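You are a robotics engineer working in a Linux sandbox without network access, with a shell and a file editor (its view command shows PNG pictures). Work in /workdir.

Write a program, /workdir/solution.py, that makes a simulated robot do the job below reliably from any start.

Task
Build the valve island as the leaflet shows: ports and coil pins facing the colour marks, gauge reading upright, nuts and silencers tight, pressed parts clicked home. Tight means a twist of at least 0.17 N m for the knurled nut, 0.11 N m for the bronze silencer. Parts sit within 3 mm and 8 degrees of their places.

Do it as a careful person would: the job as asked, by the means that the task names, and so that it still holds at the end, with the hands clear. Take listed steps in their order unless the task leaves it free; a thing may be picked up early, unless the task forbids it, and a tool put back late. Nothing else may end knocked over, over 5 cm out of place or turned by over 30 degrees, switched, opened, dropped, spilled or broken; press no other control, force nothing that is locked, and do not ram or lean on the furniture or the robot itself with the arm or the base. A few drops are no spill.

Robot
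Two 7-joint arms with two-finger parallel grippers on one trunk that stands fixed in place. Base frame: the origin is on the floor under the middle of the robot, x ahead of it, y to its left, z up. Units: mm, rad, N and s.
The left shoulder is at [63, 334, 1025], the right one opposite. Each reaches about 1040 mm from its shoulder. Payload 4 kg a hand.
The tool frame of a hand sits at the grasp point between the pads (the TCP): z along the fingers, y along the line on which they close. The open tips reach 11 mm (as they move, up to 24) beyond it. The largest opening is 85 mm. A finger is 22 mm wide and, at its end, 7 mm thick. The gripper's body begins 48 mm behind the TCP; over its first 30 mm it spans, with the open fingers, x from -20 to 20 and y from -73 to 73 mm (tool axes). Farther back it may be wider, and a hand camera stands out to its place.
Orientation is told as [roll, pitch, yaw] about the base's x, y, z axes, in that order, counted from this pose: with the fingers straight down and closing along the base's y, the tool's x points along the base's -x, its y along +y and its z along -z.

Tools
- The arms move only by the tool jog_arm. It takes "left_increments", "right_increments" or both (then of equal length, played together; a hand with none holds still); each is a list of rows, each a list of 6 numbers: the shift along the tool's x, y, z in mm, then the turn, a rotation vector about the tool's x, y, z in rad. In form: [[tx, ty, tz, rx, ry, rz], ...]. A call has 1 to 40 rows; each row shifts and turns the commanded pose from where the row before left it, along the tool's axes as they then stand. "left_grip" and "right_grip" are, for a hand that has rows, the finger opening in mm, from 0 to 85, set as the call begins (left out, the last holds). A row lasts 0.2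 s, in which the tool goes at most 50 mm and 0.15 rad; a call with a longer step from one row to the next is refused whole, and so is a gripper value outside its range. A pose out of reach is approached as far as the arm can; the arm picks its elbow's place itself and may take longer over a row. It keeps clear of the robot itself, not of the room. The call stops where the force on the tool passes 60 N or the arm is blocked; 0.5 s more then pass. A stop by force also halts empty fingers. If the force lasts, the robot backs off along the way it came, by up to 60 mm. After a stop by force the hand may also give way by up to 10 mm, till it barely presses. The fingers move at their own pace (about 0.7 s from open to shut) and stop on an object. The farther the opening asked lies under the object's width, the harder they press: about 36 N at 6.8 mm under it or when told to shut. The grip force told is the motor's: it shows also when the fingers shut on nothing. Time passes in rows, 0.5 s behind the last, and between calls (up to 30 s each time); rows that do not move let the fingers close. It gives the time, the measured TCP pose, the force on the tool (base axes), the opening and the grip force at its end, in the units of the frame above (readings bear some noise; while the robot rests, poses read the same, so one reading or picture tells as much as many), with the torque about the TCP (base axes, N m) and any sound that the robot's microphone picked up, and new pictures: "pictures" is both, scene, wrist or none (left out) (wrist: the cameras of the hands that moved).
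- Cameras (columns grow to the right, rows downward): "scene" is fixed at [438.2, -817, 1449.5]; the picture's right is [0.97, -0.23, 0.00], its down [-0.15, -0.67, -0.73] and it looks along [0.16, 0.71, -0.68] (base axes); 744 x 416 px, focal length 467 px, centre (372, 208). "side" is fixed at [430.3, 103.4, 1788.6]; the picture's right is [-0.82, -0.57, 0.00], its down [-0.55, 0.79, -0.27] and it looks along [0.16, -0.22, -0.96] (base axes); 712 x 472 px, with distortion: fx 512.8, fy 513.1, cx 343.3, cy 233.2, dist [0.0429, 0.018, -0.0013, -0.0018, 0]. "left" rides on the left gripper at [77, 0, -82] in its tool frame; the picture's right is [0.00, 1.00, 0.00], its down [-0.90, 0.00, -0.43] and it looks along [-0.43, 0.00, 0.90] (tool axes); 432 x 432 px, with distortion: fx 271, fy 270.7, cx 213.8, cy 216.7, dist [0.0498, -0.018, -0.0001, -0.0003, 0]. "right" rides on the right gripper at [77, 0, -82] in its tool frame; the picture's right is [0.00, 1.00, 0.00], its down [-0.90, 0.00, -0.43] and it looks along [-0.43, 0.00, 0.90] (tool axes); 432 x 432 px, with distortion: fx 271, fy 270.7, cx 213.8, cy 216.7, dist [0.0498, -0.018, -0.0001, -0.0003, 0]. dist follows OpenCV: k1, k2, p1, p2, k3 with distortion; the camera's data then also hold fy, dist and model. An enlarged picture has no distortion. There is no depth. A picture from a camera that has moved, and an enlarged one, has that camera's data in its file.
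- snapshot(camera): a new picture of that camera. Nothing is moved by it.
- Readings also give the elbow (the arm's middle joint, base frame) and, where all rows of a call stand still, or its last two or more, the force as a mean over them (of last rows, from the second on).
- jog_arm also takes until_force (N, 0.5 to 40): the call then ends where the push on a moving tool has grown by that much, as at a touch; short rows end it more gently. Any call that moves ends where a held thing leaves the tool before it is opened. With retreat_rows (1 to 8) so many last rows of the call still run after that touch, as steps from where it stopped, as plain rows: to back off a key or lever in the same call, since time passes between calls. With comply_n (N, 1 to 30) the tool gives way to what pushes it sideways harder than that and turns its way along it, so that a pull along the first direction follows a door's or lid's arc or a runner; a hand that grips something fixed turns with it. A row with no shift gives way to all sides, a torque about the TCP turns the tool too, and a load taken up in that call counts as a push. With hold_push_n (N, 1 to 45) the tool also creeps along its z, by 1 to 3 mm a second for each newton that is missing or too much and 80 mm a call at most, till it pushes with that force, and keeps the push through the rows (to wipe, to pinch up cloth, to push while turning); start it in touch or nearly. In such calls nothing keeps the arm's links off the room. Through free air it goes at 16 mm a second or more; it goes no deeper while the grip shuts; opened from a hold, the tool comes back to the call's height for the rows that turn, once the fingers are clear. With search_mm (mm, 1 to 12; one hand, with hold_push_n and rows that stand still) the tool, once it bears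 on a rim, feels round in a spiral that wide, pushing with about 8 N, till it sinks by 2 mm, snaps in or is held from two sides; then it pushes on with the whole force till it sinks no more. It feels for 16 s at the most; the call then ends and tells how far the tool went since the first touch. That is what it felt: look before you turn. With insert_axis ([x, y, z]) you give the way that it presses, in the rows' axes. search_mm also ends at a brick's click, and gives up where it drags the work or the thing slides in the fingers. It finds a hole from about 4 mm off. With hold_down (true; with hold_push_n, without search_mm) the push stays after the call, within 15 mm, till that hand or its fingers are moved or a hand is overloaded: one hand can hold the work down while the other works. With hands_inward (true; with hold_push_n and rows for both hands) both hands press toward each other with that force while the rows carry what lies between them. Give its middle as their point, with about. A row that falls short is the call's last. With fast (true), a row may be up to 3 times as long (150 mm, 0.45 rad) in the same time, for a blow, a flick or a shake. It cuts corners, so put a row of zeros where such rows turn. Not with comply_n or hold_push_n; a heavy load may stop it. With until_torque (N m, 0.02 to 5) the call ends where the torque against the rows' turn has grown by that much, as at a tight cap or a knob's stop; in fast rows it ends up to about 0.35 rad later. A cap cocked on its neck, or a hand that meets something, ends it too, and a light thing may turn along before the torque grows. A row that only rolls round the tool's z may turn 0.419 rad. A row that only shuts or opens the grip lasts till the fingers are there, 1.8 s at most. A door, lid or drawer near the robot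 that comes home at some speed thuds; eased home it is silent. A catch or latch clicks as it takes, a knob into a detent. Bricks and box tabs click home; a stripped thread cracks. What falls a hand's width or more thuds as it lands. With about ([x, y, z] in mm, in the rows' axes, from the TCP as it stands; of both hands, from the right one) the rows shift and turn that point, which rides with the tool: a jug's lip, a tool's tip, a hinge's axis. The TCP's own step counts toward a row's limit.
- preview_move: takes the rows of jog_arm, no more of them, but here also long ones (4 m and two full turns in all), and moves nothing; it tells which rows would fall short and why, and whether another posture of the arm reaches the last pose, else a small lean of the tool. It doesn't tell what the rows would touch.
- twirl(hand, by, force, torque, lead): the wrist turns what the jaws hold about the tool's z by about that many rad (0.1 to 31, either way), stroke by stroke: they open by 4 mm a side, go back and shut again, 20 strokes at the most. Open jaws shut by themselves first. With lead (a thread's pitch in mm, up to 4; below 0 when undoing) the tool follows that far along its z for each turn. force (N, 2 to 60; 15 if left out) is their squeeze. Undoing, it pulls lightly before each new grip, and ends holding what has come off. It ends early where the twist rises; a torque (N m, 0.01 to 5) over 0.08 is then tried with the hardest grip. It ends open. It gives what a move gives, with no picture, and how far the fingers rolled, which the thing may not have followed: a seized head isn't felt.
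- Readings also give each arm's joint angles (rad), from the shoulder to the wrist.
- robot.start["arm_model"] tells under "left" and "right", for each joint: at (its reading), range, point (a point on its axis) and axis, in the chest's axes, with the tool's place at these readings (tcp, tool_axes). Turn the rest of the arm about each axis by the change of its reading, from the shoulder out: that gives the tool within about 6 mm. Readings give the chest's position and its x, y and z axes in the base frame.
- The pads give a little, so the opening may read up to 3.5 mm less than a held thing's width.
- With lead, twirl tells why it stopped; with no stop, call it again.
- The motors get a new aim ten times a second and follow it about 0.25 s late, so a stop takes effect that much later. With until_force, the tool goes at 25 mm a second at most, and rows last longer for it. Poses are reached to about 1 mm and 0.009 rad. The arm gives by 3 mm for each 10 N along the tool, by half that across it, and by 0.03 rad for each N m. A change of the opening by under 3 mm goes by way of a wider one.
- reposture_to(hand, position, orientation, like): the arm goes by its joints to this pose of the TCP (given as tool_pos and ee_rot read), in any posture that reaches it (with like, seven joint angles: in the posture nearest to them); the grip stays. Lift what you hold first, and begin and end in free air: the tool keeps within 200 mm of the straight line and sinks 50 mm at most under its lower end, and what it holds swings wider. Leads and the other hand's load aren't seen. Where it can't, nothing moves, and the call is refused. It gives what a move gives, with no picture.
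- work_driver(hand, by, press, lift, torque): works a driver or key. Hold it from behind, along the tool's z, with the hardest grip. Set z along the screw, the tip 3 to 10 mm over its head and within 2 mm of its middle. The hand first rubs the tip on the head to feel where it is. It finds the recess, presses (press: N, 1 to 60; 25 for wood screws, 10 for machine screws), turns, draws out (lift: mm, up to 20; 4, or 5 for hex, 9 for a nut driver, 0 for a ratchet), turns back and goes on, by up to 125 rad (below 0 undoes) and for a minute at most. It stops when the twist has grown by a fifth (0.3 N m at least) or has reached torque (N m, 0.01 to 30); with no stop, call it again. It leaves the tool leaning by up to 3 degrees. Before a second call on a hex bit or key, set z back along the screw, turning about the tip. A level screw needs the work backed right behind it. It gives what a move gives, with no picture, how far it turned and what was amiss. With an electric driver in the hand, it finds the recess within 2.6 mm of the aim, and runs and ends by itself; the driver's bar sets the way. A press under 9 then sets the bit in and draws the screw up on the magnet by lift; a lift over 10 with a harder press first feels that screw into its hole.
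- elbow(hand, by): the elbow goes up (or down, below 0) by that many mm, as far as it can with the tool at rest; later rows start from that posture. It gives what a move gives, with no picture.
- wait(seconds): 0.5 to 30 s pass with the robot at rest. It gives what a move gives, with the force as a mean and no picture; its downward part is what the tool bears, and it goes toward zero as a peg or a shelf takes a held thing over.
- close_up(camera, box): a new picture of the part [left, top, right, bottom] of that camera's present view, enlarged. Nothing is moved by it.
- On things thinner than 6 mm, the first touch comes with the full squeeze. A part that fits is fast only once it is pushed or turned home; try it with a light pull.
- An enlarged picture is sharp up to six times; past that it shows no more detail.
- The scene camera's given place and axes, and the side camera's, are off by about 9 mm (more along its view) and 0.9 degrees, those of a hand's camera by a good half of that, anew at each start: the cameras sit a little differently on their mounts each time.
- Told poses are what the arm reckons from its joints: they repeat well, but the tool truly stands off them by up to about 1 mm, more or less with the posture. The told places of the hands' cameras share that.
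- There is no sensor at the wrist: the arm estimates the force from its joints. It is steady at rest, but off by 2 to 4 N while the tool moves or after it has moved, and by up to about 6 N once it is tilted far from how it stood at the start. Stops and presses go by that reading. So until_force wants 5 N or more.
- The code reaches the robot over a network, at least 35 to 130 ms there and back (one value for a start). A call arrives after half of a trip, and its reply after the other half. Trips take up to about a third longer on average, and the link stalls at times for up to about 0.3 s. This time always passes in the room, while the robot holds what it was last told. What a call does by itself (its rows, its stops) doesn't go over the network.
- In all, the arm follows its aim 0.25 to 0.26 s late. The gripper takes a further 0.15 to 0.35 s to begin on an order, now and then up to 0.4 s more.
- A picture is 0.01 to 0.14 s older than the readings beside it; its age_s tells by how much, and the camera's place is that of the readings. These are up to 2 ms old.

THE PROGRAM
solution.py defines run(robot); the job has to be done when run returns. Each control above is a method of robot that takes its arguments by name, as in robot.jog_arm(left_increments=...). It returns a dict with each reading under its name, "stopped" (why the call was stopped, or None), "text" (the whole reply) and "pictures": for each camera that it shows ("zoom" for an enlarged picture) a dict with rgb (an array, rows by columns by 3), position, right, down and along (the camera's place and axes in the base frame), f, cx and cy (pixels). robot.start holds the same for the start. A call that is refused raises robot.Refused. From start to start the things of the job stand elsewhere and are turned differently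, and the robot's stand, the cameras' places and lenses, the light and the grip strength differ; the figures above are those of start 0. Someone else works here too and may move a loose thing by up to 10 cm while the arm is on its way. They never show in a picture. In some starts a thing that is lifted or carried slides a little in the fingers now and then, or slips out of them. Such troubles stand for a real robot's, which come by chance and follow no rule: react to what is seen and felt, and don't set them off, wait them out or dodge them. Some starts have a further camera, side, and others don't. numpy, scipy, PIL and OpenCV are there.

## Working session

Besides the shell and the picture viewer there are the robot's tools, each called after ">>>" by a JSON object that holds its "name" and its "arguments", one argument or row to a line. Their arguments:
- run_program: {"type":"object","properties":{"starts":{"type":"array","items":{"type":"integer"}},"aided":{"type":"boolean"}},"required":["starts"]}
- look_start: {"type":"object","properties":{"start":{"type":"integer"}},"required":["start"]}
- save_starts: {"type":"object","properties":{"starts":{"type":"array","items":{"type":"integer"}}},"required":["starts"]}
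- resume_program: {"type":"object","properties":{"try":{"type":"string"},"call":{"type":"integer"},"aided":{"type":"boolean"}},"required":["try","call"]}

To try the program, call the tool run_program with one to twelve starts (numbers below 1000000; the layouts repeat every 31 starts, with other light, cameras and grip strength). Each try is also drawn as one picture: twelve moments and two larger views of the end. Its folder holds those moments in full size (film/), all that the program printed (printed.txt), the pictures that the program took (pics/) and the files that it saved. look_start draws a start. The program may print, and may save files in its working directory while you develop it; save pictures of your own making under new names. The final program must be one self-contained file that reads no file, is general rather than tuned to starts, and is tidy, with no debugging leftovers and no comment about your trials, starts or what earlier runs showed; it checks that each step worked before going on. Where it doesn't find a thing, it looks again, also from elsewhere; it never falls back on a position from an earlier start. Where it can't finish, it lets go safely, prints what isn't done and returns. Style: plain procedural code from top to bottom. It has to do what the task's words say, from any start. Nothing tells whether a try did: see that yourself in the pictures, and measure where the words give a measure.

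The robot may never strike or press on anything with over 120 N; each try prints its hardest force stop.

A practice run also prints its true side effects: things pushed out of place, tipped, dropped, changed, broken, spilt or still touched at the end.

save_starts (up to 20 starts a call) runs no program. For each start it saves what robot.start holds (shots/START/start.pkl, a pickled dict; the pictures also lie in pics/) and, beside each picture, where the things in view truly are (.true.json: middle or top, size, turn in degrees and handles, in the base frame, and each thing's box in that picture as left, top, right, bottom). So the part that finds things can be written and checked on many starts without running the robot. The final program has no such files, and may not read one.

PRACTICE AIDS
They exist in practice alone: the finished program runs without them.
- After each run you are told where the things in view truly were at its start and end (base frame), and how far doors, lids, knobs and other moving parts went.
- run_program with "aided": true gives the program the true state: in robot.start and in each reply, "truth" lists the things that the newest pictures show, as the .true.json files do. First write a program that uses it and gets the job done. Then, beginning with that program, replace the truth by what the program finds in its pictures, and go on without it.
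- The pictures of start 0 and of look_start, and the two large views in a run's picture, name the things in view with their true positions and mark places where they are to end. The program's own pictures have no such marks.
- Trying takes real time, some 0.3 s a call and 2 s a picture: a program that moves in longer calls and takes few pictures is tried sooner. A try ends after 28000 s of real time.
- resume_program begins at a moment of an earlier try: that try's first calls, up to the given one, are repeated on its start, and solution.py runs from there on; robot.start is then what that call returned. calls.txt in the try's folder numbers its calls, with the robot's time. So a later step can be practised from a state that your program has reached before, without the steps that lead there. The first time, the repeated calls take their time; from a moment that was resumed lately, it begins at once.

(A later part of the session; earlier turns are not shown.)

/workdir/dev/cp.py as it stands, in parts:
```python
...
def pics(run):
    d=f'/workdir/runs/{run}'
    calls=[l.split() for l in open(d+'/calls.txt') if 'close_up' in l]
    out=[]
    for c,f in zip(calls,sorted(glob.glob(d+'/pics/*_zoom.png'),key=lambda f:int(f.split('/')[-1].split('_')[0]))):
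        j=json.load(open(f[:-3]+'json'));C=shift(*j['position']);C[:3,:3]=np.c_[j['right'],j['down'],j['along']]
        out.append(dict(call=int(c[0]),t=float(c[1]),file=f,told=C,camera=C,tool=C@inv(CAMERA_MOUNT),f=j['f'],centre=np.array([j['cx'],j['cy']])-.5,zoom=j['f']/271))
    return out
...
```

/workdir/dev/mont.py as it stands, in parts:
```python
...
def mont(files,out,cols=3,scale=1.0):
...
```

>>> {"name": "run_program", "arguments": {
  "starts": [1240,1242,1248,1252,1253,1254,1255,1257,1258,1259,1260,1261]
}}

```text
start 1240: the program ran to its end; ended at 1137 s after 677 calls; force stops 0; side effects: none; picture: runs/064_start1240/film.png
truly, at the start (base frame, mm): solenoid coil middle [629.0, -87.0, 755.0], turned 36.0 degrees; solenoid coil middle [588.0, 8.0, 755.0], turned -8.0 degrees; solenoid coil middle [705.0, -51.0, 755.0], turned 1.0 degrees; solenoid coil middle [608.0, -329.0, 755.0], turned 146.0 degrees; red valve middle [551.0, 256.0, 775.0], turned 1.0 degrees; knurled nut middle [599.0, 90.0, 747.0], turned -144.0 degrees; yellow valve middle [757.0, 208.0, 775.0], turned -78.0 degrees; knurled nut middle [827.0, -303.0, 747.0], turned 104.0 degrees; green valve middle [657.0, 256.0, 775.0], turned -27.0 degrees; knurled nut middle [577.0, -220.0, 747.0], turned -6.0 degrees; blue valve middle [864.0, 210.0, 775.0], turned -128.0 degrees; knurled nut middle [688.0, -126.0, 747.0], turned -78.0 degrees; blanking plate middle [573.0, -452.0, 748.0], turned 67.0 degrees; bronze silencer middle [664.0, -446.0, 762.0], turned 87.0 degrees; bronze silencer middle [526.0, -331.0, 762.0], turned 21.0 degrees; air coupling middle [572.0, -139.0, 766.0], turned -69.0 degrees
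truly, at the end (base frame, mm): solenoid coil middle [768.0, 29.0, 819.0], turned -90.0 degrees; solenoid coil middle [770.0, 82.0, 819.0], turned -90.0 degrees; solenoid coil middle [769.0, -80.0, 819.0], turned -90.0 degrees; solenoid coil middle [769.0, -26.0, 819.0], turned -90.0 degrees; red valve middle [764.0, 82.0, 811.0], turned -90.0 degrees; knurled nut middle [776.0, -80.0, 842.0], turned -148.0 degrees; yellow valve middle [764.0, 28.0, 811.0], turned -90.0 degrees; knurled nut middle [776.0, -26.0, 842.0], turned 84.0 degrees; green valve middle [764.0, -26.0, 811.0], turned -90.0 degrees; knurled nut middle [776.0, 82.0, 842.0], turned 47.0 degrees; blue valve middle [764.0, -80.0, 811.0], turned -90.0 degrees; knurled nut middle [776.0, 28.0, 842.0], turned -78.0 degrees; blanking plate middle [768.0, -134.0, 784.0], turned 90.0 degrees; bronze silencer middle [742.0, -188.0, 790.0], turned 116.0 degrees; bronze silencer middle [794.0, -188.0, 790.0], turned 2.0 degrees; air coupling middle [739.0, -246.0, 790.0], turned -101.0 degrees
The valve island is built.

start 1242: the program ran to its end; ended at 1186 s after 704 calls; force stops 0; side effects: none; picture: runs/064_start1242/film.png
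truly, at the start (base frame, mm): solenoid coil middle [628.0, 328.0, 755.0], turned -66.0 degrees; solenoid coil middle [471.0, 124.0, 755.0], turned 134.0 degrees; solenoid coil middle [570.0, -61.0, 755.0], turned 44.0 degrees; solenoid coil middle [564.0, 137.0, 755.0], turned -151.0 degrees; red valve middle [490.0, 209.0, 775.0], turned 179.0 degrees; knurled nut middle [451.0, -157.0, 747.0], turned 88.0 degrees; yellow valve middle [672.0, 469.0, 775.0], turned 88.0 degrees; knurled nut middle [568.0, -126.0, 747.0], turned 70.0 degrees; green valve middle [719.0, 280.0, 775.0], turned -22.0 degrees; knurled nut middle [581.0, -435.0, 747.0], turned -49.0 degrees; blue valve middle [531.0, 39.0, 775.0], turned -118.0 degrees; knurled nut middle [734.0, -85.0, 747.0], turned -8.0 degrees; blanking plate middle [546.0, -325.0, 748.0], turned 43.0 degrees; bronze silencer middle [544.0, -127.0, 762.0], turned 175.0 degrees; bronze silencer middle [585.0, -247.0, 762.0], turned 57.0 degrees; air coupling middle [484.0, -430.0, 766.0], turned 57.0 degrees
truly, at the end (base frame, mm): solenoid coil middle [670.0, 128.0, 819.0], turned -91.0 degrees; solenoid coil middle [669.0, 74.0, 819.0], turned -90.0 degrees; solenoid coil middle [669.0, 20.0, 819.0], turned -90.0 degrees; solenoid coil middle [670.0, 182.0, 819.0], turned -91.0 degrees; red valve middle [664.0, 182.0, 811.0], turned -90.0 degrees; knurled nut middle [676.0, 182.0, 842.0], turned 136.0 degrees; yellow valve middle [664.0, 128.0, 811.0], turned -91.0 degrees; knurled nut middle [676.0, 128.0, 842.0], turned 17.0 degrees; green valve middle [664.0, 74.0, 811.0], turned -90.0 degrees; knurled nut middle [676.0, 74.0, 842.0], turned 112.0 degrees; blue valve middle [664.0, 20.0, 811.0], turned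 -90.0 degrees; knurled nut middle [676.0, 20.0, 842.0], turned 90.0 degrees; blanking plate middle [668.0, -34.0, 784.0], turned -90.0 degrees; bronze silencer middle [642.0, -88.0, 790.0], turned -174.0 degrees; bronze silencer middle [694.0, -88.0, 790.0], turned 67.0 degrees; air coupling middle [639.0, -145.0, 791.0], turned 67.0 degrees
The valve island is built.

start 1248: the program ran to its end; ended at 1020 s after 557 calls; force stops 0; side effects: none; picture: runs/064_start1248/film.png
truly, at the start (base frame, mm): solenoid coil middle [510.0, 254.0, 755.0], turned 151.0 degrees; solenoid coil middle [656.0, 341.0, 755.0], turned -95.0 degrees; solenoid coil middle [599.0, -70.0, 755.0], turned -129.0 degrees; solenoid coil middle [578.0, -128.0, 755.0], turned -14.0 degrees; red valve middle [617.0, -9.0, 775.0], turned 108.0 degrees; knurled nut middle [572.0, -349.0, 747.0], turned 91.0 degrees; yellow valve middle [657.0, 229.0, 775.0], turned -1.0 degrees; knurled nut middle [505.0, -329.0, 747.0], turned 119.0 degrees; green valve middle [787.0, 180.0, 775.0], turned 163.0 degrees; knurled nut middle [672.0, -562.0, 747.0], turned 163.0 degrees; blue valve middle [557.0, 69.0, 775.0], turned 36.0 degrees; knurled nut middle [625.0, -149.0, 747.0], turned 87.0 degrees; blanking plate middle [792.0, -559.0, 748.0], turned -148.0 degrees; bronze silencer middle [847.0, -473.0, 762.0], turned 153.0 degrees; bronze silencer middle [740.0, -299.0, 751.0], turned 14.0 degrees; air coupling middle [608.0, -200.0, 751.0], turned -100.0 degrees
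truly, at the end (base frame, mm): solenoid coil middle [719.0, -80.0, 819.0], turned -90.0 degrees; solenoid coil middle [720.0, 28.0, 819.0], turned -91.0 degrees; solenoid coil middle [720.0, 82.0, 819.0], turned -90.0 degrees; solenoid coil middle [720.0, -26.0, 819.0], turned -90.0 degrees; red valve middle [714.0, 82.0, 811.0], turned -90.0 degrees; knurled nut middle [726.0, -26.0, 842.0], turned 88.0 degrees; yellow valve middle [714.0, 28.0, 811.0], turned -90.0 degrees; knurled nut middle [726.0, 28.0, 842.0], turned 99.0 degrees; green valve middle [714.0, -26.0, 811.0], turned -90.0 degrees; knurled nut middle [726.0, -80.0, 842.0], turned 175.0 degrees; blue valve middle [714.0, -80.0, 811.0], turned -90.0 degrees; knurled nut middle [726.0, 82.0, 842.0], turned 106.0 degrees; blanking plate middle [718.0, -134.0, 784.0], turned -90.0 degrees; bronze silencer middle [744.0, -188.0, 790.0], turned -137.0 degrees; bronze silencer middle [692.0, -188.0, 790.0], turned -80.0 degrees; air coupling middle [688.0, -246.0, 790.0], turned 76.0 degrees
The valve island is built.

start 1252: the program ran to its end; ended at 1185 s after 744 calls; force stops 0; side effects: none; picture: runs/064_start1252/film.png
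truly, at the start (base frame, mm): solenoid coil middle [628.0, 386.0, 755.0], turned -38.0 degrees; solenoid coil middle [579.0, -133.0, 755.0], turned 97.0 degrees; solenoid coil middle [638.0, 36.0, 755.0], turned 86.0 degrees; solenoid coil middle [581.0, -13.0, 755.0], turned 5.0 degrees; red valve middle [575.0, 257.0, 775.0], turned -27.0 degrees; knurled nut middle [704.0, 105.0, 747.0], turned 116.0 degrees; yellow valve middle [894.0, 380.0, 775.0], turned -52.0 degrees; knurled nut middle [644.0, -49.0, 747.0], turned -58.0 degrees; green valve middle [751.0, 323.0, 775.0], turned -112.0 degrees; knurled nut middle [538.0, -78.0, 747.0], turned -146.0 degrees; blue valve middle [720.0, 245.0, 775.0], turned 101.0 degrees; knurled nut middle [631.0, -145.0, 747.0], turned -64.0 degrees; blanking plate middle [556.0, -294.0, 748.0], turned 135.0 degrees; bronze silencer middle [659.0, -97.0, 762.0], turned -47.0 degrees; bronze silencer middle [581.0, -226.0, 762.0], turned -55.0 degrees; air coupling middle [701.0, -195.0, 766.0], turned 63.0 degrees
truly, at the end (base frame, mm): solenoid coil middle [769.0, 132.0, 819.0], turned -90.0 degrees; solenoid coil middle [769.0, 24.0, 819.0], turned -91.0 degrees; solenoid coil middle [770.0, -30.0, 819.0], turned -91.0 degrees; solenoid coil middle [769.0, 78.0, 819.0], turned -91.0 degrees; red valve middle [764.0, 132.0, 811.0], turned -90.0 degrees; knurled nut middle [776.0, -30.0, 842.0], turned 86.0 degrees; yellow valve middle [764.0, 78.0, 811.0], turned -90.0 degrees; knurled nut middle [776.0, 132.0, 842.0], turned -17.0 degrees; green valve middle [764.0, 24.0, 811.0], turned -90.0 degrees; knurled nut middle [776.0, 78.0, 842.0], turned -85.0 degrees; blue valve middle [764.0, -30.0, 811.0], turned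 -90.0 degrees; knurled nut middle [776.0, 24.0, 842.0], turned -90.0 degrees; blanking plate middle [768.0, -84.0, 784.0], turned 90.0 degrees; bronze silencer middle [742.0, -138.0, 790.0], turned -57.0 degrees; bronze silencer middle [794.0, -138.0, 790.0], turned -65.0 degrees; air coupling middle [739.0, -196.0, 791.0], turned 73.0 degrees
The valve island is built.

start 1253: the program ran to its end; ended at 1091 s after 616 calls; force stops 0; side effects: none; picture: runs/064_start1253/film.png
truly, at the start (base frame, mm): solenoid coil middle [655.0, 249.0, 755.0], turned 85.0 degrees; solenoid coil middle [575.0, -235.0, 755.0], turned -153.0 degrees; solenoid coil middle [637.0, 139.0, 755.0], turned -174.0 degrees; solenoid coil middle [585.0, -443.0, 755.0], turned -104.0 degrees; red valve middle [744.0, 167.0, 775.0], turned 92.0 degrees; knurled nut middle [555.0, -90.0, 747.0], turned 57.0 degrees; yellow valve middle [789.0, 260.0, 775.0], turned 138.0 degrees; knurled nut middle [534.0, -368.0, 747.0], turned -31.0 degrees; green valve middle [598.0, 381.0, 775.0], turned 22.0 degrees; knurled nut middle [599.0, -37.0, 747.0], turned -149.0 degrees; blue valve middle [521.0, 34.0, 775.0], turned -156.0 degrees; knurled nut middle [654.0, -81.0, 747.0], turned 60.0 degrees; blanking plate middle [894.0, -416.0, 748.0], turned -25.0 degrees; bronze silencer middle [789.0, -330.0, 762.0], turned -15.0 degrees; bronze silencer middle [534.0, -436.0, 762.0], turned -90.0 degrees; air coupling middle [654.0, -263.0, 766.0], turned 162.0 degrees
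truly, at the end (base frame, mm): solenoid coil middle [720.0, -80.0, 819.0], turned -90.0 degrees; solenoid coil middle [719.0, -25.0, 819.0], turned -91.0 degrees; solenoid coil middle [719.0, 82.0, 819.0], turned -90.0 degrees; solenoid coil middle [720.0, 28.0, 819.0], turned -90.0 degrees; red valve middle [714.0, 82.0, 811.0], turned -90.0 degrees; knurled nut middle [726.0, 82.0, 842.0], turned 104.0 degrees; yellow valve middle [714.0, 28.0, 811.0], turned -90.0 degrees; knurled nut middle [726.0, -26.0, 842.0], turned -30.0 degrees; green valve middle [714.0, -26.0, 811.0], turned -90.0 degrees; knurled nut middle [726.0, 28.0, 842.0], turned -123.0 degrees; blue valve middle [714.0, -80.0, 811.0], turned -90.0 degrees; knurled nut middle [726.0, -80.0, 842.0], turned 98.0 degrees; blanking plate middle [718.0, -134.0, 784.0], turned 90.0 degrees; bronze silencer middle [692.0, -188.0, 790.0], turned 15.0 degrees; bronze silencer middle [744.0, -188.0, 790.0], turned -69.0 degrees; air coupling middle [688.0, -246.0, 790.0], turned -167.0 degrees
The valve island is built.

start 1254: the program ran to its end; ended at 1322 s after 713 calls; force stops 0; side effects: none; picture: runs/064_start1254/film.png
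truly, at the start (base frame, mm): solenoid coil middle [628.0, 56.0, 755.0], turned 78.0 degrees; solenoid coil middle [532.0, -360.0, 755.0], turned 0.0 degrees; solenoid coil middle [584.0, -296.0, 755.0], turned 180.0 degrees; solenoid coil middle [499.0, 58.0, 755.0], turned -166.0 degrees; red valve middle [603.0, 131.0, 775.0], turned 75.0 degrees; knurled nut middle [544.0, -309.0, 747.0], turned 4.0 degrees; yellow valve middle [596.0, 248.0, 775.0], turned -67.0 degrees; knurled nut middle [556.0, -545.0, 747.0], turned 149.0 degrees; green valve middle [772.0, 324.0, 775.0], turned 131.0 degrees; knurled nut middle [582.0, -48.0, 747.0], turned -95.0 degrees; blue valve middle [807.0, 163.0, 775.0], turned -77.0 degrees; knurled nut middle [554.0, -446.0, 747.0], turned 80.0 degrees; blanking plate middle [638.0, -394.0, 748.0], turned -58.0 degrees; bronze silencer middle [640.0, -203.0, 762.0], turned -24.0 degrees; bronze silencer middle [609.0, -553.0, 762.0], turned -93.0 degrees; air coupling middle [890.0, -380.0, 751.0], turned -85.0 degrees
truly, at the end (base frame, mm): solenoid coil middle [720.0, -130.0, 819.0], turned -90.0 degrees; solenoid coil middle [719.0, -22.0, 819.0], turned -90.0 degrees; solenoid coil middle [719.0, -76.0, 819.0], turned -90.0 degrees; solenoid coil middle [719.0, 32.0, 819.0], turned -90.0 degrees; red valve middle [714.0, 32.0, 811.0], turned -90.0 degrees; knurled nut middle [726.0, -22.0, 842.0], turned -8.0 degrees; yellow valve middle [714.0, -22.0, 811.0], turned -90.0 degrees; knurled nut middle [726.0, -130.0, 842.0], turned 151.0 degrees; green valve middle [714.0, -76.0, 811.0], turned -90.0 degrees; knurled nut middle [726.0, 32.0, 842.0], turned -65.0 degrees; blue valve middle [714.0, -130.0, 811.0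], turned -90.0 degrees; knurled nut middle [726.0, -76.0, 842.0], turned 67.0 degrees; blanking plate middle [718.0, -184.0, 784.0], turned -90.0 degrees; bronze silencer middle [692.0, -238.0, 790.0], turned 6.0 degrees; bronze silencer middle [744.0, -238.0, 790.0], turned -53.0 degrees; air coupling middle [688.0, -296.0, 790.0], turned 96.0 degrees
The valve island is built.

start 1255: the program ran to its end; ended at 1258 s after 687 calls; force stops 0; side effects: none; picture: runs/064_start1255/film.png
truly, at the start (base frame, mm): solenoid coil middle [671.0, 290.0, 755.0], turned 63.0 degrees; solenoid coil middle [691.0, 360.0, 755.0], turned 151.0 degrees; solenoid coil middle [528.0, -12.0, 755.0], turned -144.0 degrees; solenoid coil middle [490.0, -104.0, 755.0], turned 59.0 degrees; red valve middle [436.0, 206.0, 775.0], turned 175.0 degrees; knurled nut middle [718.0, -203.0, 747.0], turned -135.0 degrees; yellow valve middle [772.0, 334.0, 775.0], turned 100.0 degrees; knurled nut middle [448.0, -201.0, 747.0], turned -179.0 degrees; green valve middle [444.0, 128.0, 775.0], turned 92.0 degrees; knurled nut middle [409.0, -87.0, 747.0], turned 59.0 degrees; blue valve middle [617.0, 354.0, 775.0], turned 63.0 degrees; knurled nut middle [802.0, -380.0, 747.0], turned -105.0 degrees; blanking plate middle [421.0, -305.0, 748.0], turned -175.0 degrees; bronze silencer middle [583.0, -376.0, 762.0], turned -52.0 degrees; bronze silencer middle [667.0, -197.0, 762.0], turned -29.0 degrees; air coupling middle [701.0, -112.0, 764.0], turned 11.0 degrees
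truly, at the end (base frame, mm): solenoid coil middle [619.0, 20.0, 819.0], turned -90.0 degrees; solenoid coil middle [620.0, 182.0, 819.0], turned -90.0 degrees; solenoid coil middle [619.0, 74.0, 819.0], turned -90.0 degrees; solenoid coil middle [619.0, 128.0, 819.0], turned -91.0 degrees; red valve middle [614.0, 182.0, 811.0], turned -90.0 degrees; knurled nut middle [626.0, 20.0, 842.0], turned -167.0 degrees; yellow valve middle [614.0, 128.0, 811.0], turned -91.0 degrees; knurled nut middle [626.0, 128.0, 842.0], turned 175.0 degrees; green valve middle [614.0, 74.0, 811.0], turned -90.0 degrees; knurled nut middle [626.0, 182.0, 842.0], turned 107.0 degrees; blue valve middle [614.0, 20.0, 811.0], turned -90.0 degrees; knurled nut middle [626.0, 74.0, 842.0], turned -55.0 degrees; blanking plate middle [618.0, -34.0, 784.0], turned 90.0 degrees; bronze silencer middle [644.0, -88.0, 790.0], turned -52.0 degrees; bronze silencer middle [592.0, -88.0, 790.0], turned -30.0 degrees; air coupling middle [588.0, -146.0, 790.0], turned -20.0 degrees
The valve island is built.

start 1257: the program ran to its end; ended at 1108 s after 628 calls; force stops 0; side effects: none; picture: runs/064_start1257/film.png
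truly, at the start (base frame, mm): solenoid coil middle [460.0, 29.0, 755.0], turned 131.0 degrees; solenoid coil middle [569.0, 451.0, 755.0], turned 131.0 degrees; solenoid coil middle [648.0, 195.0, 755.0], turned 136.0 degrees; solenoid coil middle [471.0, -66.0, 755.0], turned -2.0 degrees; red valve middle [741.0, 323.0, 775.0], turned -34.0 degrees; knurled nut middle [548.0, -166.0, 747.0], turned -2.0 degrees; yellow valve middle [506.0, 228.0, 775.0], turned 147.0 degrees; knurled nut middle [430.0, -203.0, 747.0], turned 90.0 degrees; green valve middle [420.0, 326.0, 775.0], turned -155.0 degrees; knurled nut middle [400.0, 32.0, 747.0], turned -127.0 degrees; blue valve middle [427.0, 193.0, 775.0], turned -13.0 degrees; knurled nut middle [794.0, -291.0, 747.0], turned -128.0 degrees; blanking plate middle [506.0, -272.0, 748.0], turned 179.0 degrees; bronze silencer middle [520.0, -462.0, 762.0], turned -53.0 degrees; bronze silencer middle [622.0, -244.0, 762.0], turned 71.0 degrees; air coupling middle [478.0, -355.0, 766.0], turned -41.0 degrees
truly, at the end (base frame, mm): solenoid coil middle [619.0, 132.0, 819.0], turned -91.0 degrees; solenoid coil middle [619.0, 24.0, 819.0], turned -90.0 degrees; solenoid coil middle [619.0, 78.0, 819.0], turned -90.0 degrees; solenoid coil middle [620.0, -30.0, 819.0], turned -90.0 degrees; red valve middle [614.0, 132.0, 811.0], turned -90.0 degrees; knurled nut middle [626.0, -30.0, 842.0], turned 34.0 degrees; yellow valve middle [614.0, 78.0, 811.0], turned -90.0 degrees; knurled nut middle [626.0, 78.0, 842.0], turned 70.0 degrees; green valve middle [614.0, 24.0, 811.0], turned -90.0 degrees; knurled nut middle [626.0, 132.0, 842.0], turned -90.0 degrees; blue valve middle [614.0, -30.0, 811.0], turned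 -90.0 degrees; knurled nut middle [626.0, 24.0, 842.0], turned -91.0 degrees; blanking plate middle [618.0, -84.0, 784.0], turned 90.0 degrees; bronze silencer middle [644.0, -138.0, 790.0], turned -13.0 degrees; bronze silencer middle [592.0, -138.0, 790.0], turned 61.0 degrees; air coupling middle [589.0, -195.0, 791.0], turned -43.0 degrees
The valve island is built.

start 1258: the program ran to its end; ended at 1011 s after 567 calls; force stops 0; side effects: none; picture: runs/064_start1258/film.png
truly, at the start (base frame, mm): solenoid coil middle [667.0, 383.0, 755.0], turned 76.0 degrees; solenoid coil middle [505.0, -89.0, 755.0], turned 56.0 degrees; solenoid coil middle [554.0, 131.0, 755.0], turned 1.0 degrees; solenoid coil middle [439.0, 124.0, 755.0], turned 51.0 degrees; red valve middle [447.0, 343.0, 775.0], turned 178.0 degrees; knurled nut middle [537.0, -20.0, 747.0], turned -26.0 degrees; yellow valve middle [526.0, 324.0, 775.0], turned -171.0 degrees; knurled nut middle [550.0, -349.0, 747.0], turned -113.0 degrees; green valve middle [698.0, 317.0, 775.0], turned 173.0 degrees; knurled nut middle [517.0, -275.0, 747.0], turned -44.0 degrees; blue valve middle [622.0, 245.0, 775.0], turned -155.0 degrees; knurled nut middle [510.0, 38.0, 747.0], turned 25.0 degrees; blanking plate middle [564.0, -160.0, 748.0], turned -20.0 degrees; bronze silencer middle [621.0, -275.0, 762.0], turned 163.0 degrees; bronze silencer middle [464.0, -217.0, 762.0], turned 149.0 degrees; air coupling middle [767.0, -280.0, 766.0], turned 94.0 degrees
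truly, at the end (base frame, mm): solenoid coil middle [669.0, -30.0, 819.0], turned -91.0 degrees; solenoid coil middle [670.0, 25.0, 819.0], turned -90.0 degrees; solenoid coil middle [669.0, 132.0, 819.0], turned -91.0 degrees; solenoid coil middle [669.0, 78.0, 819.0], turned -91.0 degrees; red valve middle [664.0, 132.0, 811.0], turned -90.0 degrees; knurled nut middle [676.0, 132.0, 842.0], turned -12.0 degrees; yellow valve middle [664.0, 78.0, 811.0], turned -90.0 degrees; knurled nut middle [676.0, 24.0, 842.0], turned -133.0 degrees; green valve middle [664.0, 24.0, 811.0], turned -90.0 degrees; knurled nut middle [676.0, -30.0, 842.0], turned -77.0 degrees; blue valve middle [664.0, -30.0, 811.0], turned -90.0 degrees; knurled nut middle [676.0, 78.0, 842.0], turned 51.0 degrees; blanking plate middle [668.0, -84.0, 784.0], turned -90.0 degrees; bronze silencer middle [642.0, -138.0, 790.0], turned 153.0 degrees; bronze silencer middle [694.0, -138.0, 790.0], turned 149.0 degrees; air coupling middle [639.0, -195.0, 790.0], turned 125.0 degrees
The valve island is built.

start 1259: the program ran to its end; ended at 1074 s after 576 calls; force stops 0; side effects: none; picture: runs/064_start1259/film.png
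truly, at the start (base frame, mm): solenoid coil middle [720.0, 236.0, 755.0], turned -176.0 degrees; solenoid coil middle [540.0, -88.0, 755.0], turned 123.0 degrees; solenoid coil middle [658.0, 173.0, 755.0], turned -9.0 degrees; solenoid coil middle [494.0, 170.0, 755.0], turned -91.0 degrees; red valve middle [582.0, 212.0, 775.0], turned -141.0 degrees; knurled nut middle [463.0, -328.0, 747.0], turned -7.0 degrees; yellow valve middle [768.0, 313.0, 775.0], turned 72.0 degrees; knurled nut middle [467.0, -108.0, 747.0], turned -141.0 degrees; green valve middle [663.0, 368.0, 775.0], turned -14.0 degrees; knurled nut middle [581.0, -294.0, 747.0], turned -139.0 degrees; blue valve middle [584.0, 118.0, 775.0], turned 40.0 degrees; knurled nut middle [675.0, -505.0, 747.0], turned -29.0 degrees; blanking plate middle [587.0, -535.0, 748.0], turned -16.0 degrees; bronze silencer middle [485.0, -431.0, 762.0], turned -66.0 degrees; bronze silencer middle [568.0, -369.0, 750.0], turned -92.0 degrees; air coupling middle [527.0, -229.0, 766.0], turned 32.0 degrees
truly, at the end (base frame, mm): solenoid coil middle [670.0, 27.0, 819.0], turned -90.0 degrees; solenoid coil middle [670.0, -26.0, 819.0], turned -91.0 degrees; solenoid coil middle [670.0, -80.0, 819.0], turned -91.0 degrees; solenoid coil middle [669.0, 82.0, 819.0], turned -91.0 degrees; red valve middle [664.0, 82.0, 811.0], turned -90.0 degrees; knurled nut middle [676.0, -80.0, 842.0], turned -27.0 degrees; yellow valve middle [664.0, 28.0, 811.0], turned -90.0 degrees; knurled nut middle [676.0, 82.0, 842.0], turned -111.0 degrees; green valve middle [664.0, -26.0, 811.0], turned -90.0 degrees; knurled nut middle [676.0, 28.0, 842.0], turned -168.0 degrees; blue valve middle [664.0, -80.0, 811.0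], turned -90.0 degrees; knurled nut middle [676.0, -26.0, 842.0], turned -18.0 degrees; blanking plate middle [668.0, -134.0, 784.0], turned -90.0 degrees; bronze silencer middle [694.0, -188.0, 790.0], turned -46.0 degrees; bronze silencer middle [642.0, -188.0, 790.0], turned -140.0 degrees; air coupling middle [638.0, -246.0, 790.0], turned 12.0 degrees
The valve island is built.

start 1260: the program ran to its end; ended at 988 s after 553 calls; force stops 0; side effects: none; picture: runs/064_start1260/film.png
truly, at the start (base frame, mm): solenoid coil middle [425.0, 72.0, 755.0], turned 125.0 degrees; solenoid coil middle [397.0, 215.0, 755.0], turned -107.0 degrees; solenoid coil middle [431.0, -187.0, 755.0], turned 177.0 degrees; solenoid coil middle [537.0, -177.0, 755.0], turned 115.0 degrees; red valve middle [437.0, 343.0, 775.0], turned -153.0 degrees; knurled nut middle [419.0, -118.0, 747.0], turned -84.0 degrees; yellow valve middle [651.0, 390.0, 775.0], turned -113.0 degrees; knurled nut middle [480.0, -275.0, 747.0], turned 94.0 degrees; green valve middle [516.0, 7.0, 775.0], turned 172.0 degrees; knurled nut middle [462.0, -377.0, 747.0], turned 109.0 degrees; blue valve middle [514.0, 180.0, 775.0], turned 22.0 degrees; knurled nut middle [525.0, -398.0, 747.0], turned -16.0 degrees; blanking plate middle [509.0, -91.0, 748.0], turned 148.0 degrees; bronze silencer middle [426.0, -72.0, 762.0], turned -70.0 degrees; bronze silencer middle [414.0, -390.0, 762.0], turned -48.0 degrees; air coupling middle [427.0, -314.0, 766.0], turned -75.0 degrees
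truly, at the end (base frame, mm): solenoid coil middle [619.0, 132.0, 819.0], turned -91.0 degrees; solenoid coil middle [620.0, 78.0, 819.0], turned -91.0 degrees; solenoid coil middle [620.0, 24.0, 819.0], turned -91.0 degrees; solenoid coil middle [619.0, -29.0, 819.0], turned -91.0 degrees; red valve middle [614.0, 132.0, 811.0], turned -90.0 degrees; knurled nut middle [626.0, 132.0, 842.0], turned -51.0 degrees; yellow valve middle [614.0, 78.0, 811.0], turned -90.0 degrees; knurled nut middle [626.0, 24.0, 842.0], turned 76.0 degrees; green valve middle [614.0, 24.0, 811.0], turned -90.0 degrees; knurled nut middle [626.0, -30.0, 842.0], turned 130.0 degrees; blue valve middle [614.0, -30.0, 811.0], turned -90.0 degrees; knurled nut middle [626.0, 78.0, 842.0], turned -15.0 degrees; blanking plate middle [618.0, -84.0, 784.0], turned 90.0 degrees; bronze silencer middle [592.0, -138.0, 790.0], turned -70.0 degrees; bronze silencer middle [644.0, -138.0, 790.0], turned -28.0 degrees; air coupling middle [588.0, -196.0, 790.0], turned -85.0 degrees
The valve island is built.

start 1261: the program ran to its end; ended at 1118 s after 620 calls; force stops 0; side effects: none; picture: runs/064_start1261/film.png
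truly, at the start (base frame, mm): solenoid coil middle [575.0, 279.0, 755.0], turned -124.0 degrees; solenoid coil middle [557.0, 156.0, 755.0], turned -69.0 degrees; solenoid coil middle [463.0, -71.0, 755.0], turned -5.0 degrees; solenoid coil middle [584.0, -15.0, 755.0], turned 138.0 degrees; red valve middle [449.0, 44.0, 775.0], turned 151.0 degrees; knurled nut middle [566.0, 210.0, 747.0], turned 22.0 degrees; yellow valve middle [742.0, 451.0, 775.0], turned -14.0 degrees; knurled nut middle [477.0, -288.0, 747.0], turned -56.0 degrees; green valve middle [558.0, 496.0, 775.0], turned 37.0 degrees; knurled nut middle [783.0, -233.0, 747.0], turned 136.0 degrees; blue valve middle [458.0, 304.0, 775.0], turned -20.0 degrees; knurled nut middle [505.0, -220.0, 747.0], turned 57.0 degrees; blanking plate middle [635.0, -417.0, 748.0], turned 153.0 degrees; bronze silencer middle [558.0, 68.0, 762.0], turned 28.0 degrees; bronze silencer middle [550.0, -131.0, 750.0], turned 176.0 degrees; air coupling middle [861.0, -360.0, 766.0], turned 102.0 degrees
truly, at the end (base frame, mm): solenoid coil middle [669.0, 183.0, 819.0], turned -90.0 degrees; solenoid coil middle [670.0, 74.0, 819.0], turned -91.0 degrees; solenoid coil middle [670.0, 20.0, 819.0], turned -90.0 degrees; solenoid coil middle [670.0, 128.0, 819.0], turned -90.0 degrees; red valve middle [664.0, 182.0, 811.0], turned -90.0 degrees; knurled nut middle [676.0, 182.0, 842.0], turned 44.0 degrees; yellow valve middle [664.0, 128.0, 811.0], turned -90.0 degrees; knurled nut middle [676.0, 20.0, 842.0], turned -80.0 degrees; green valve middle [664.0, 74.0, 811.0], turned -90.0 degrees; knurled nut middle [676.0, 74.0, 842.0], turned 164.0 degrees; blue valve middle [664.0, 20.0, 811.0], turned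 -90.0 degrees; knurled nut middle [676.0, 128.0, 842.0], turned 100.0 degrees; blanking plate middle [668.0, -34.0, 784.0], turned 90.0 degrees; bronze silencer middle [694.0, -88.0, 790.0], turned 18.0 degrees; bronze silencer middle [642.0, -88.0, 790.0], turned -71.0 degrees; air coupling middle [639.0, -145.0, 791.0], turned 151.0 degrees
The valve island is built.
```

```bash
cd /workdir; cat dev/cp.py; ls runs/064_start1240; ls runs/064_start1240/pics | tail -12; head -20 runs/064_start1240/calls.txt; cat runs/064_start1240/printed.txt
```

```text
"""cp.py run first last [size]: list (and montage) the zoom pictures of a clean run, by call number"""
import sys;sys.path.insert(0,'/workdir/dev')
from off import *
def hl(T): h=heading_of(T);return f"{h:.0f}/{np.degrees(np.arcsin((turn('z',-h)@T)[0,2])):.0f}"
def pics(run):
    d=f'/workdir/runs/{run}'
    calls=[l.split() for l in open(d+'/calls.txt') if 'close_up' in l]
    out=[]
    for c,f in zip(calls,sorted(glob.glob(d+'/pics/*_zoom.png'),key=lambda f:int(f.split('/')[-1].split('_')[0]))):
        j=json.load(open(f[:-3]+'json'));C=shift(*j['position']);C[:3,:3]=np.c_[j['right'],j['down'],j['along']]
        out.append(dict(call=int(c[0]),t=float(c[1]),file=f,told=C,camera=C,tool=C@inv(CAMERA_MOUNT),f=j['f'],centre=np.array([j['cx'],j['cy']])-.5,zoom=j['f']/271))
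    return out
if __name__=='__main__':
    ims=[];n=int(sys.argv[4]) if len(sys.argv)>4 else 300
    for p in pics(sys.argv[1]):
        if int(sys.argv[2])<=p['call']<=int(sys.argv[3]):
            print(p['call'],p['t'],p['tool'][:3,3].round(),hl(p['tool']),round(p['zoom'],1))
            im=cv2.resize(cv2.imread(p['file'])[...,::-1],(n,n),interpolation=cv2.INTER_AREA);cv2.putText(im,str(p['call']),(3,14),0,.5,(255,255,0));ims.append(im)
    mont(ims,'/workdir/pics/m.png',min(len(ims),1500//n))
def full(p,hand,opening,err=None):
    """a clean run's picture as photograph() gives it"""
    rgb=cv2.imread(p['file'])[...,::-1].copy();err=world['mount error'][hand]
    return dict(p,rgb=rgb,tones=tones(rgb),camera=p['told']@err,fingers=placed(finger_solids(opening),p['tool']))
def snap(run,step):
    S=pickle.load(open(f'/workdir/runs/{run}/snap.pkl','rb'))[step];world.clear();world.update(pickle.loads(S[1]))
calls.txt
film
film.png
pics
printed.txt
solution.py
699_zoom.json
699_zoom.png
703_zoom.json
703_zoom.png
719_zoom.json
719_zoom.png
723_zoom.json
723_zoom.png
726_zoom.json
726_zoom.png
730_zoom.json
730_zoom.png
1 5.8 s jog_arm
2 11.1 s reposture_to
3 16.8 s jog_arm
4 19.5 s reposture_to
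5 22.6 s jog_arm
6 22.7 s close_up
7 25.0 s jog_arm
8 25.0 s close_up
9 27.7 s jog_arm
10 27.8 s close_up
11 30.0 s jog_arm
12 30.0 s close_up
13 32.3 s jog_arm
14 32.4 s close_up
15 35.4 s jog_arm
16 35.4 s close_up
17 37.6 s jog_arm
18 37.7 s close_up
19 39.8 s jog_arm
20 39.9 s close_up
The valve island is built.
```

```bash
cd /workdir && cat dev/vend.py; cat > dev/fin.py <<'EOF'
import sys;sys.path.insert(0,'/workdir/dev')
from cp import *
runs=sorted(d.split('/')[-1] for d in glob.glob(f'/workdir/runs/{sys.argv[1]}_start*'))
for half in (0,1):
    ims=[]
    for r in runs[half*6:half*6+6]:
        for p in pics(r)[-3:]:
            im=cv2.resize(cv2.imread(p['file'])[...,::-1],(320,320),interpolation=cv2.INTER_AREA);cv2.putText(im,r[9:]+' '+str(p['call']),(3,14),0,.5,(255,255,0));ims.append(im)
    if ims: mont(ims,f'/workdir/pics/fin{half}.png',6)
EOF
python3 dev/fin.py 064
```

```text
"""vend.py runs: top view of gauge/coupling end from the last inspect picture, robot at the bottom; prints twists and gauge error"""
import sys,re; sys.path.insert(0,'/workdir/dev')
from off import *
ims=[]
for run in sys.argv[1:]:
    L=load(run); T=open(f'/workdir/runs/{run}/log.txt').read()
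    steps=re.split(r'== STEP ',T)[1:]
    tw=[max([float(x) for x in re.findall(r'>> twist (\S+)',s)],default=0) for s in steps if s.split()[1] in('nut','silencer')]
    sn=''.join('s' if 'heard: snap' in s or ', snap' in s else '-' for s in steps if s.split()[1] not in('nut','silencer','coil'))
    print(run,'twists',tw,'snaps',sn,'pops',T.count('pop'),'gauge',(re.findall(r'sits gauge \S+ (.*)',T) or ['-'])[-1])
    p=L[-1]; M=world['manifold']['right']
    g=grid(60,50,0.45)[::-1,::-1]+[0,-200,28]
    im=sample(p['rgb'],project(p,apply(M,g))); cv2.putText(im,run[4:],(3,14),0,.5,(255,0,0),1); ims.append(im)
while len(ims)%6: ims.append(ims[0]*0)
cv2.imwrite('/workdir/pics/m.png',np.vstack([np.hstack(ims[i:i+6]) for i in range(0,len(ims),6)])[...,::-1])
```

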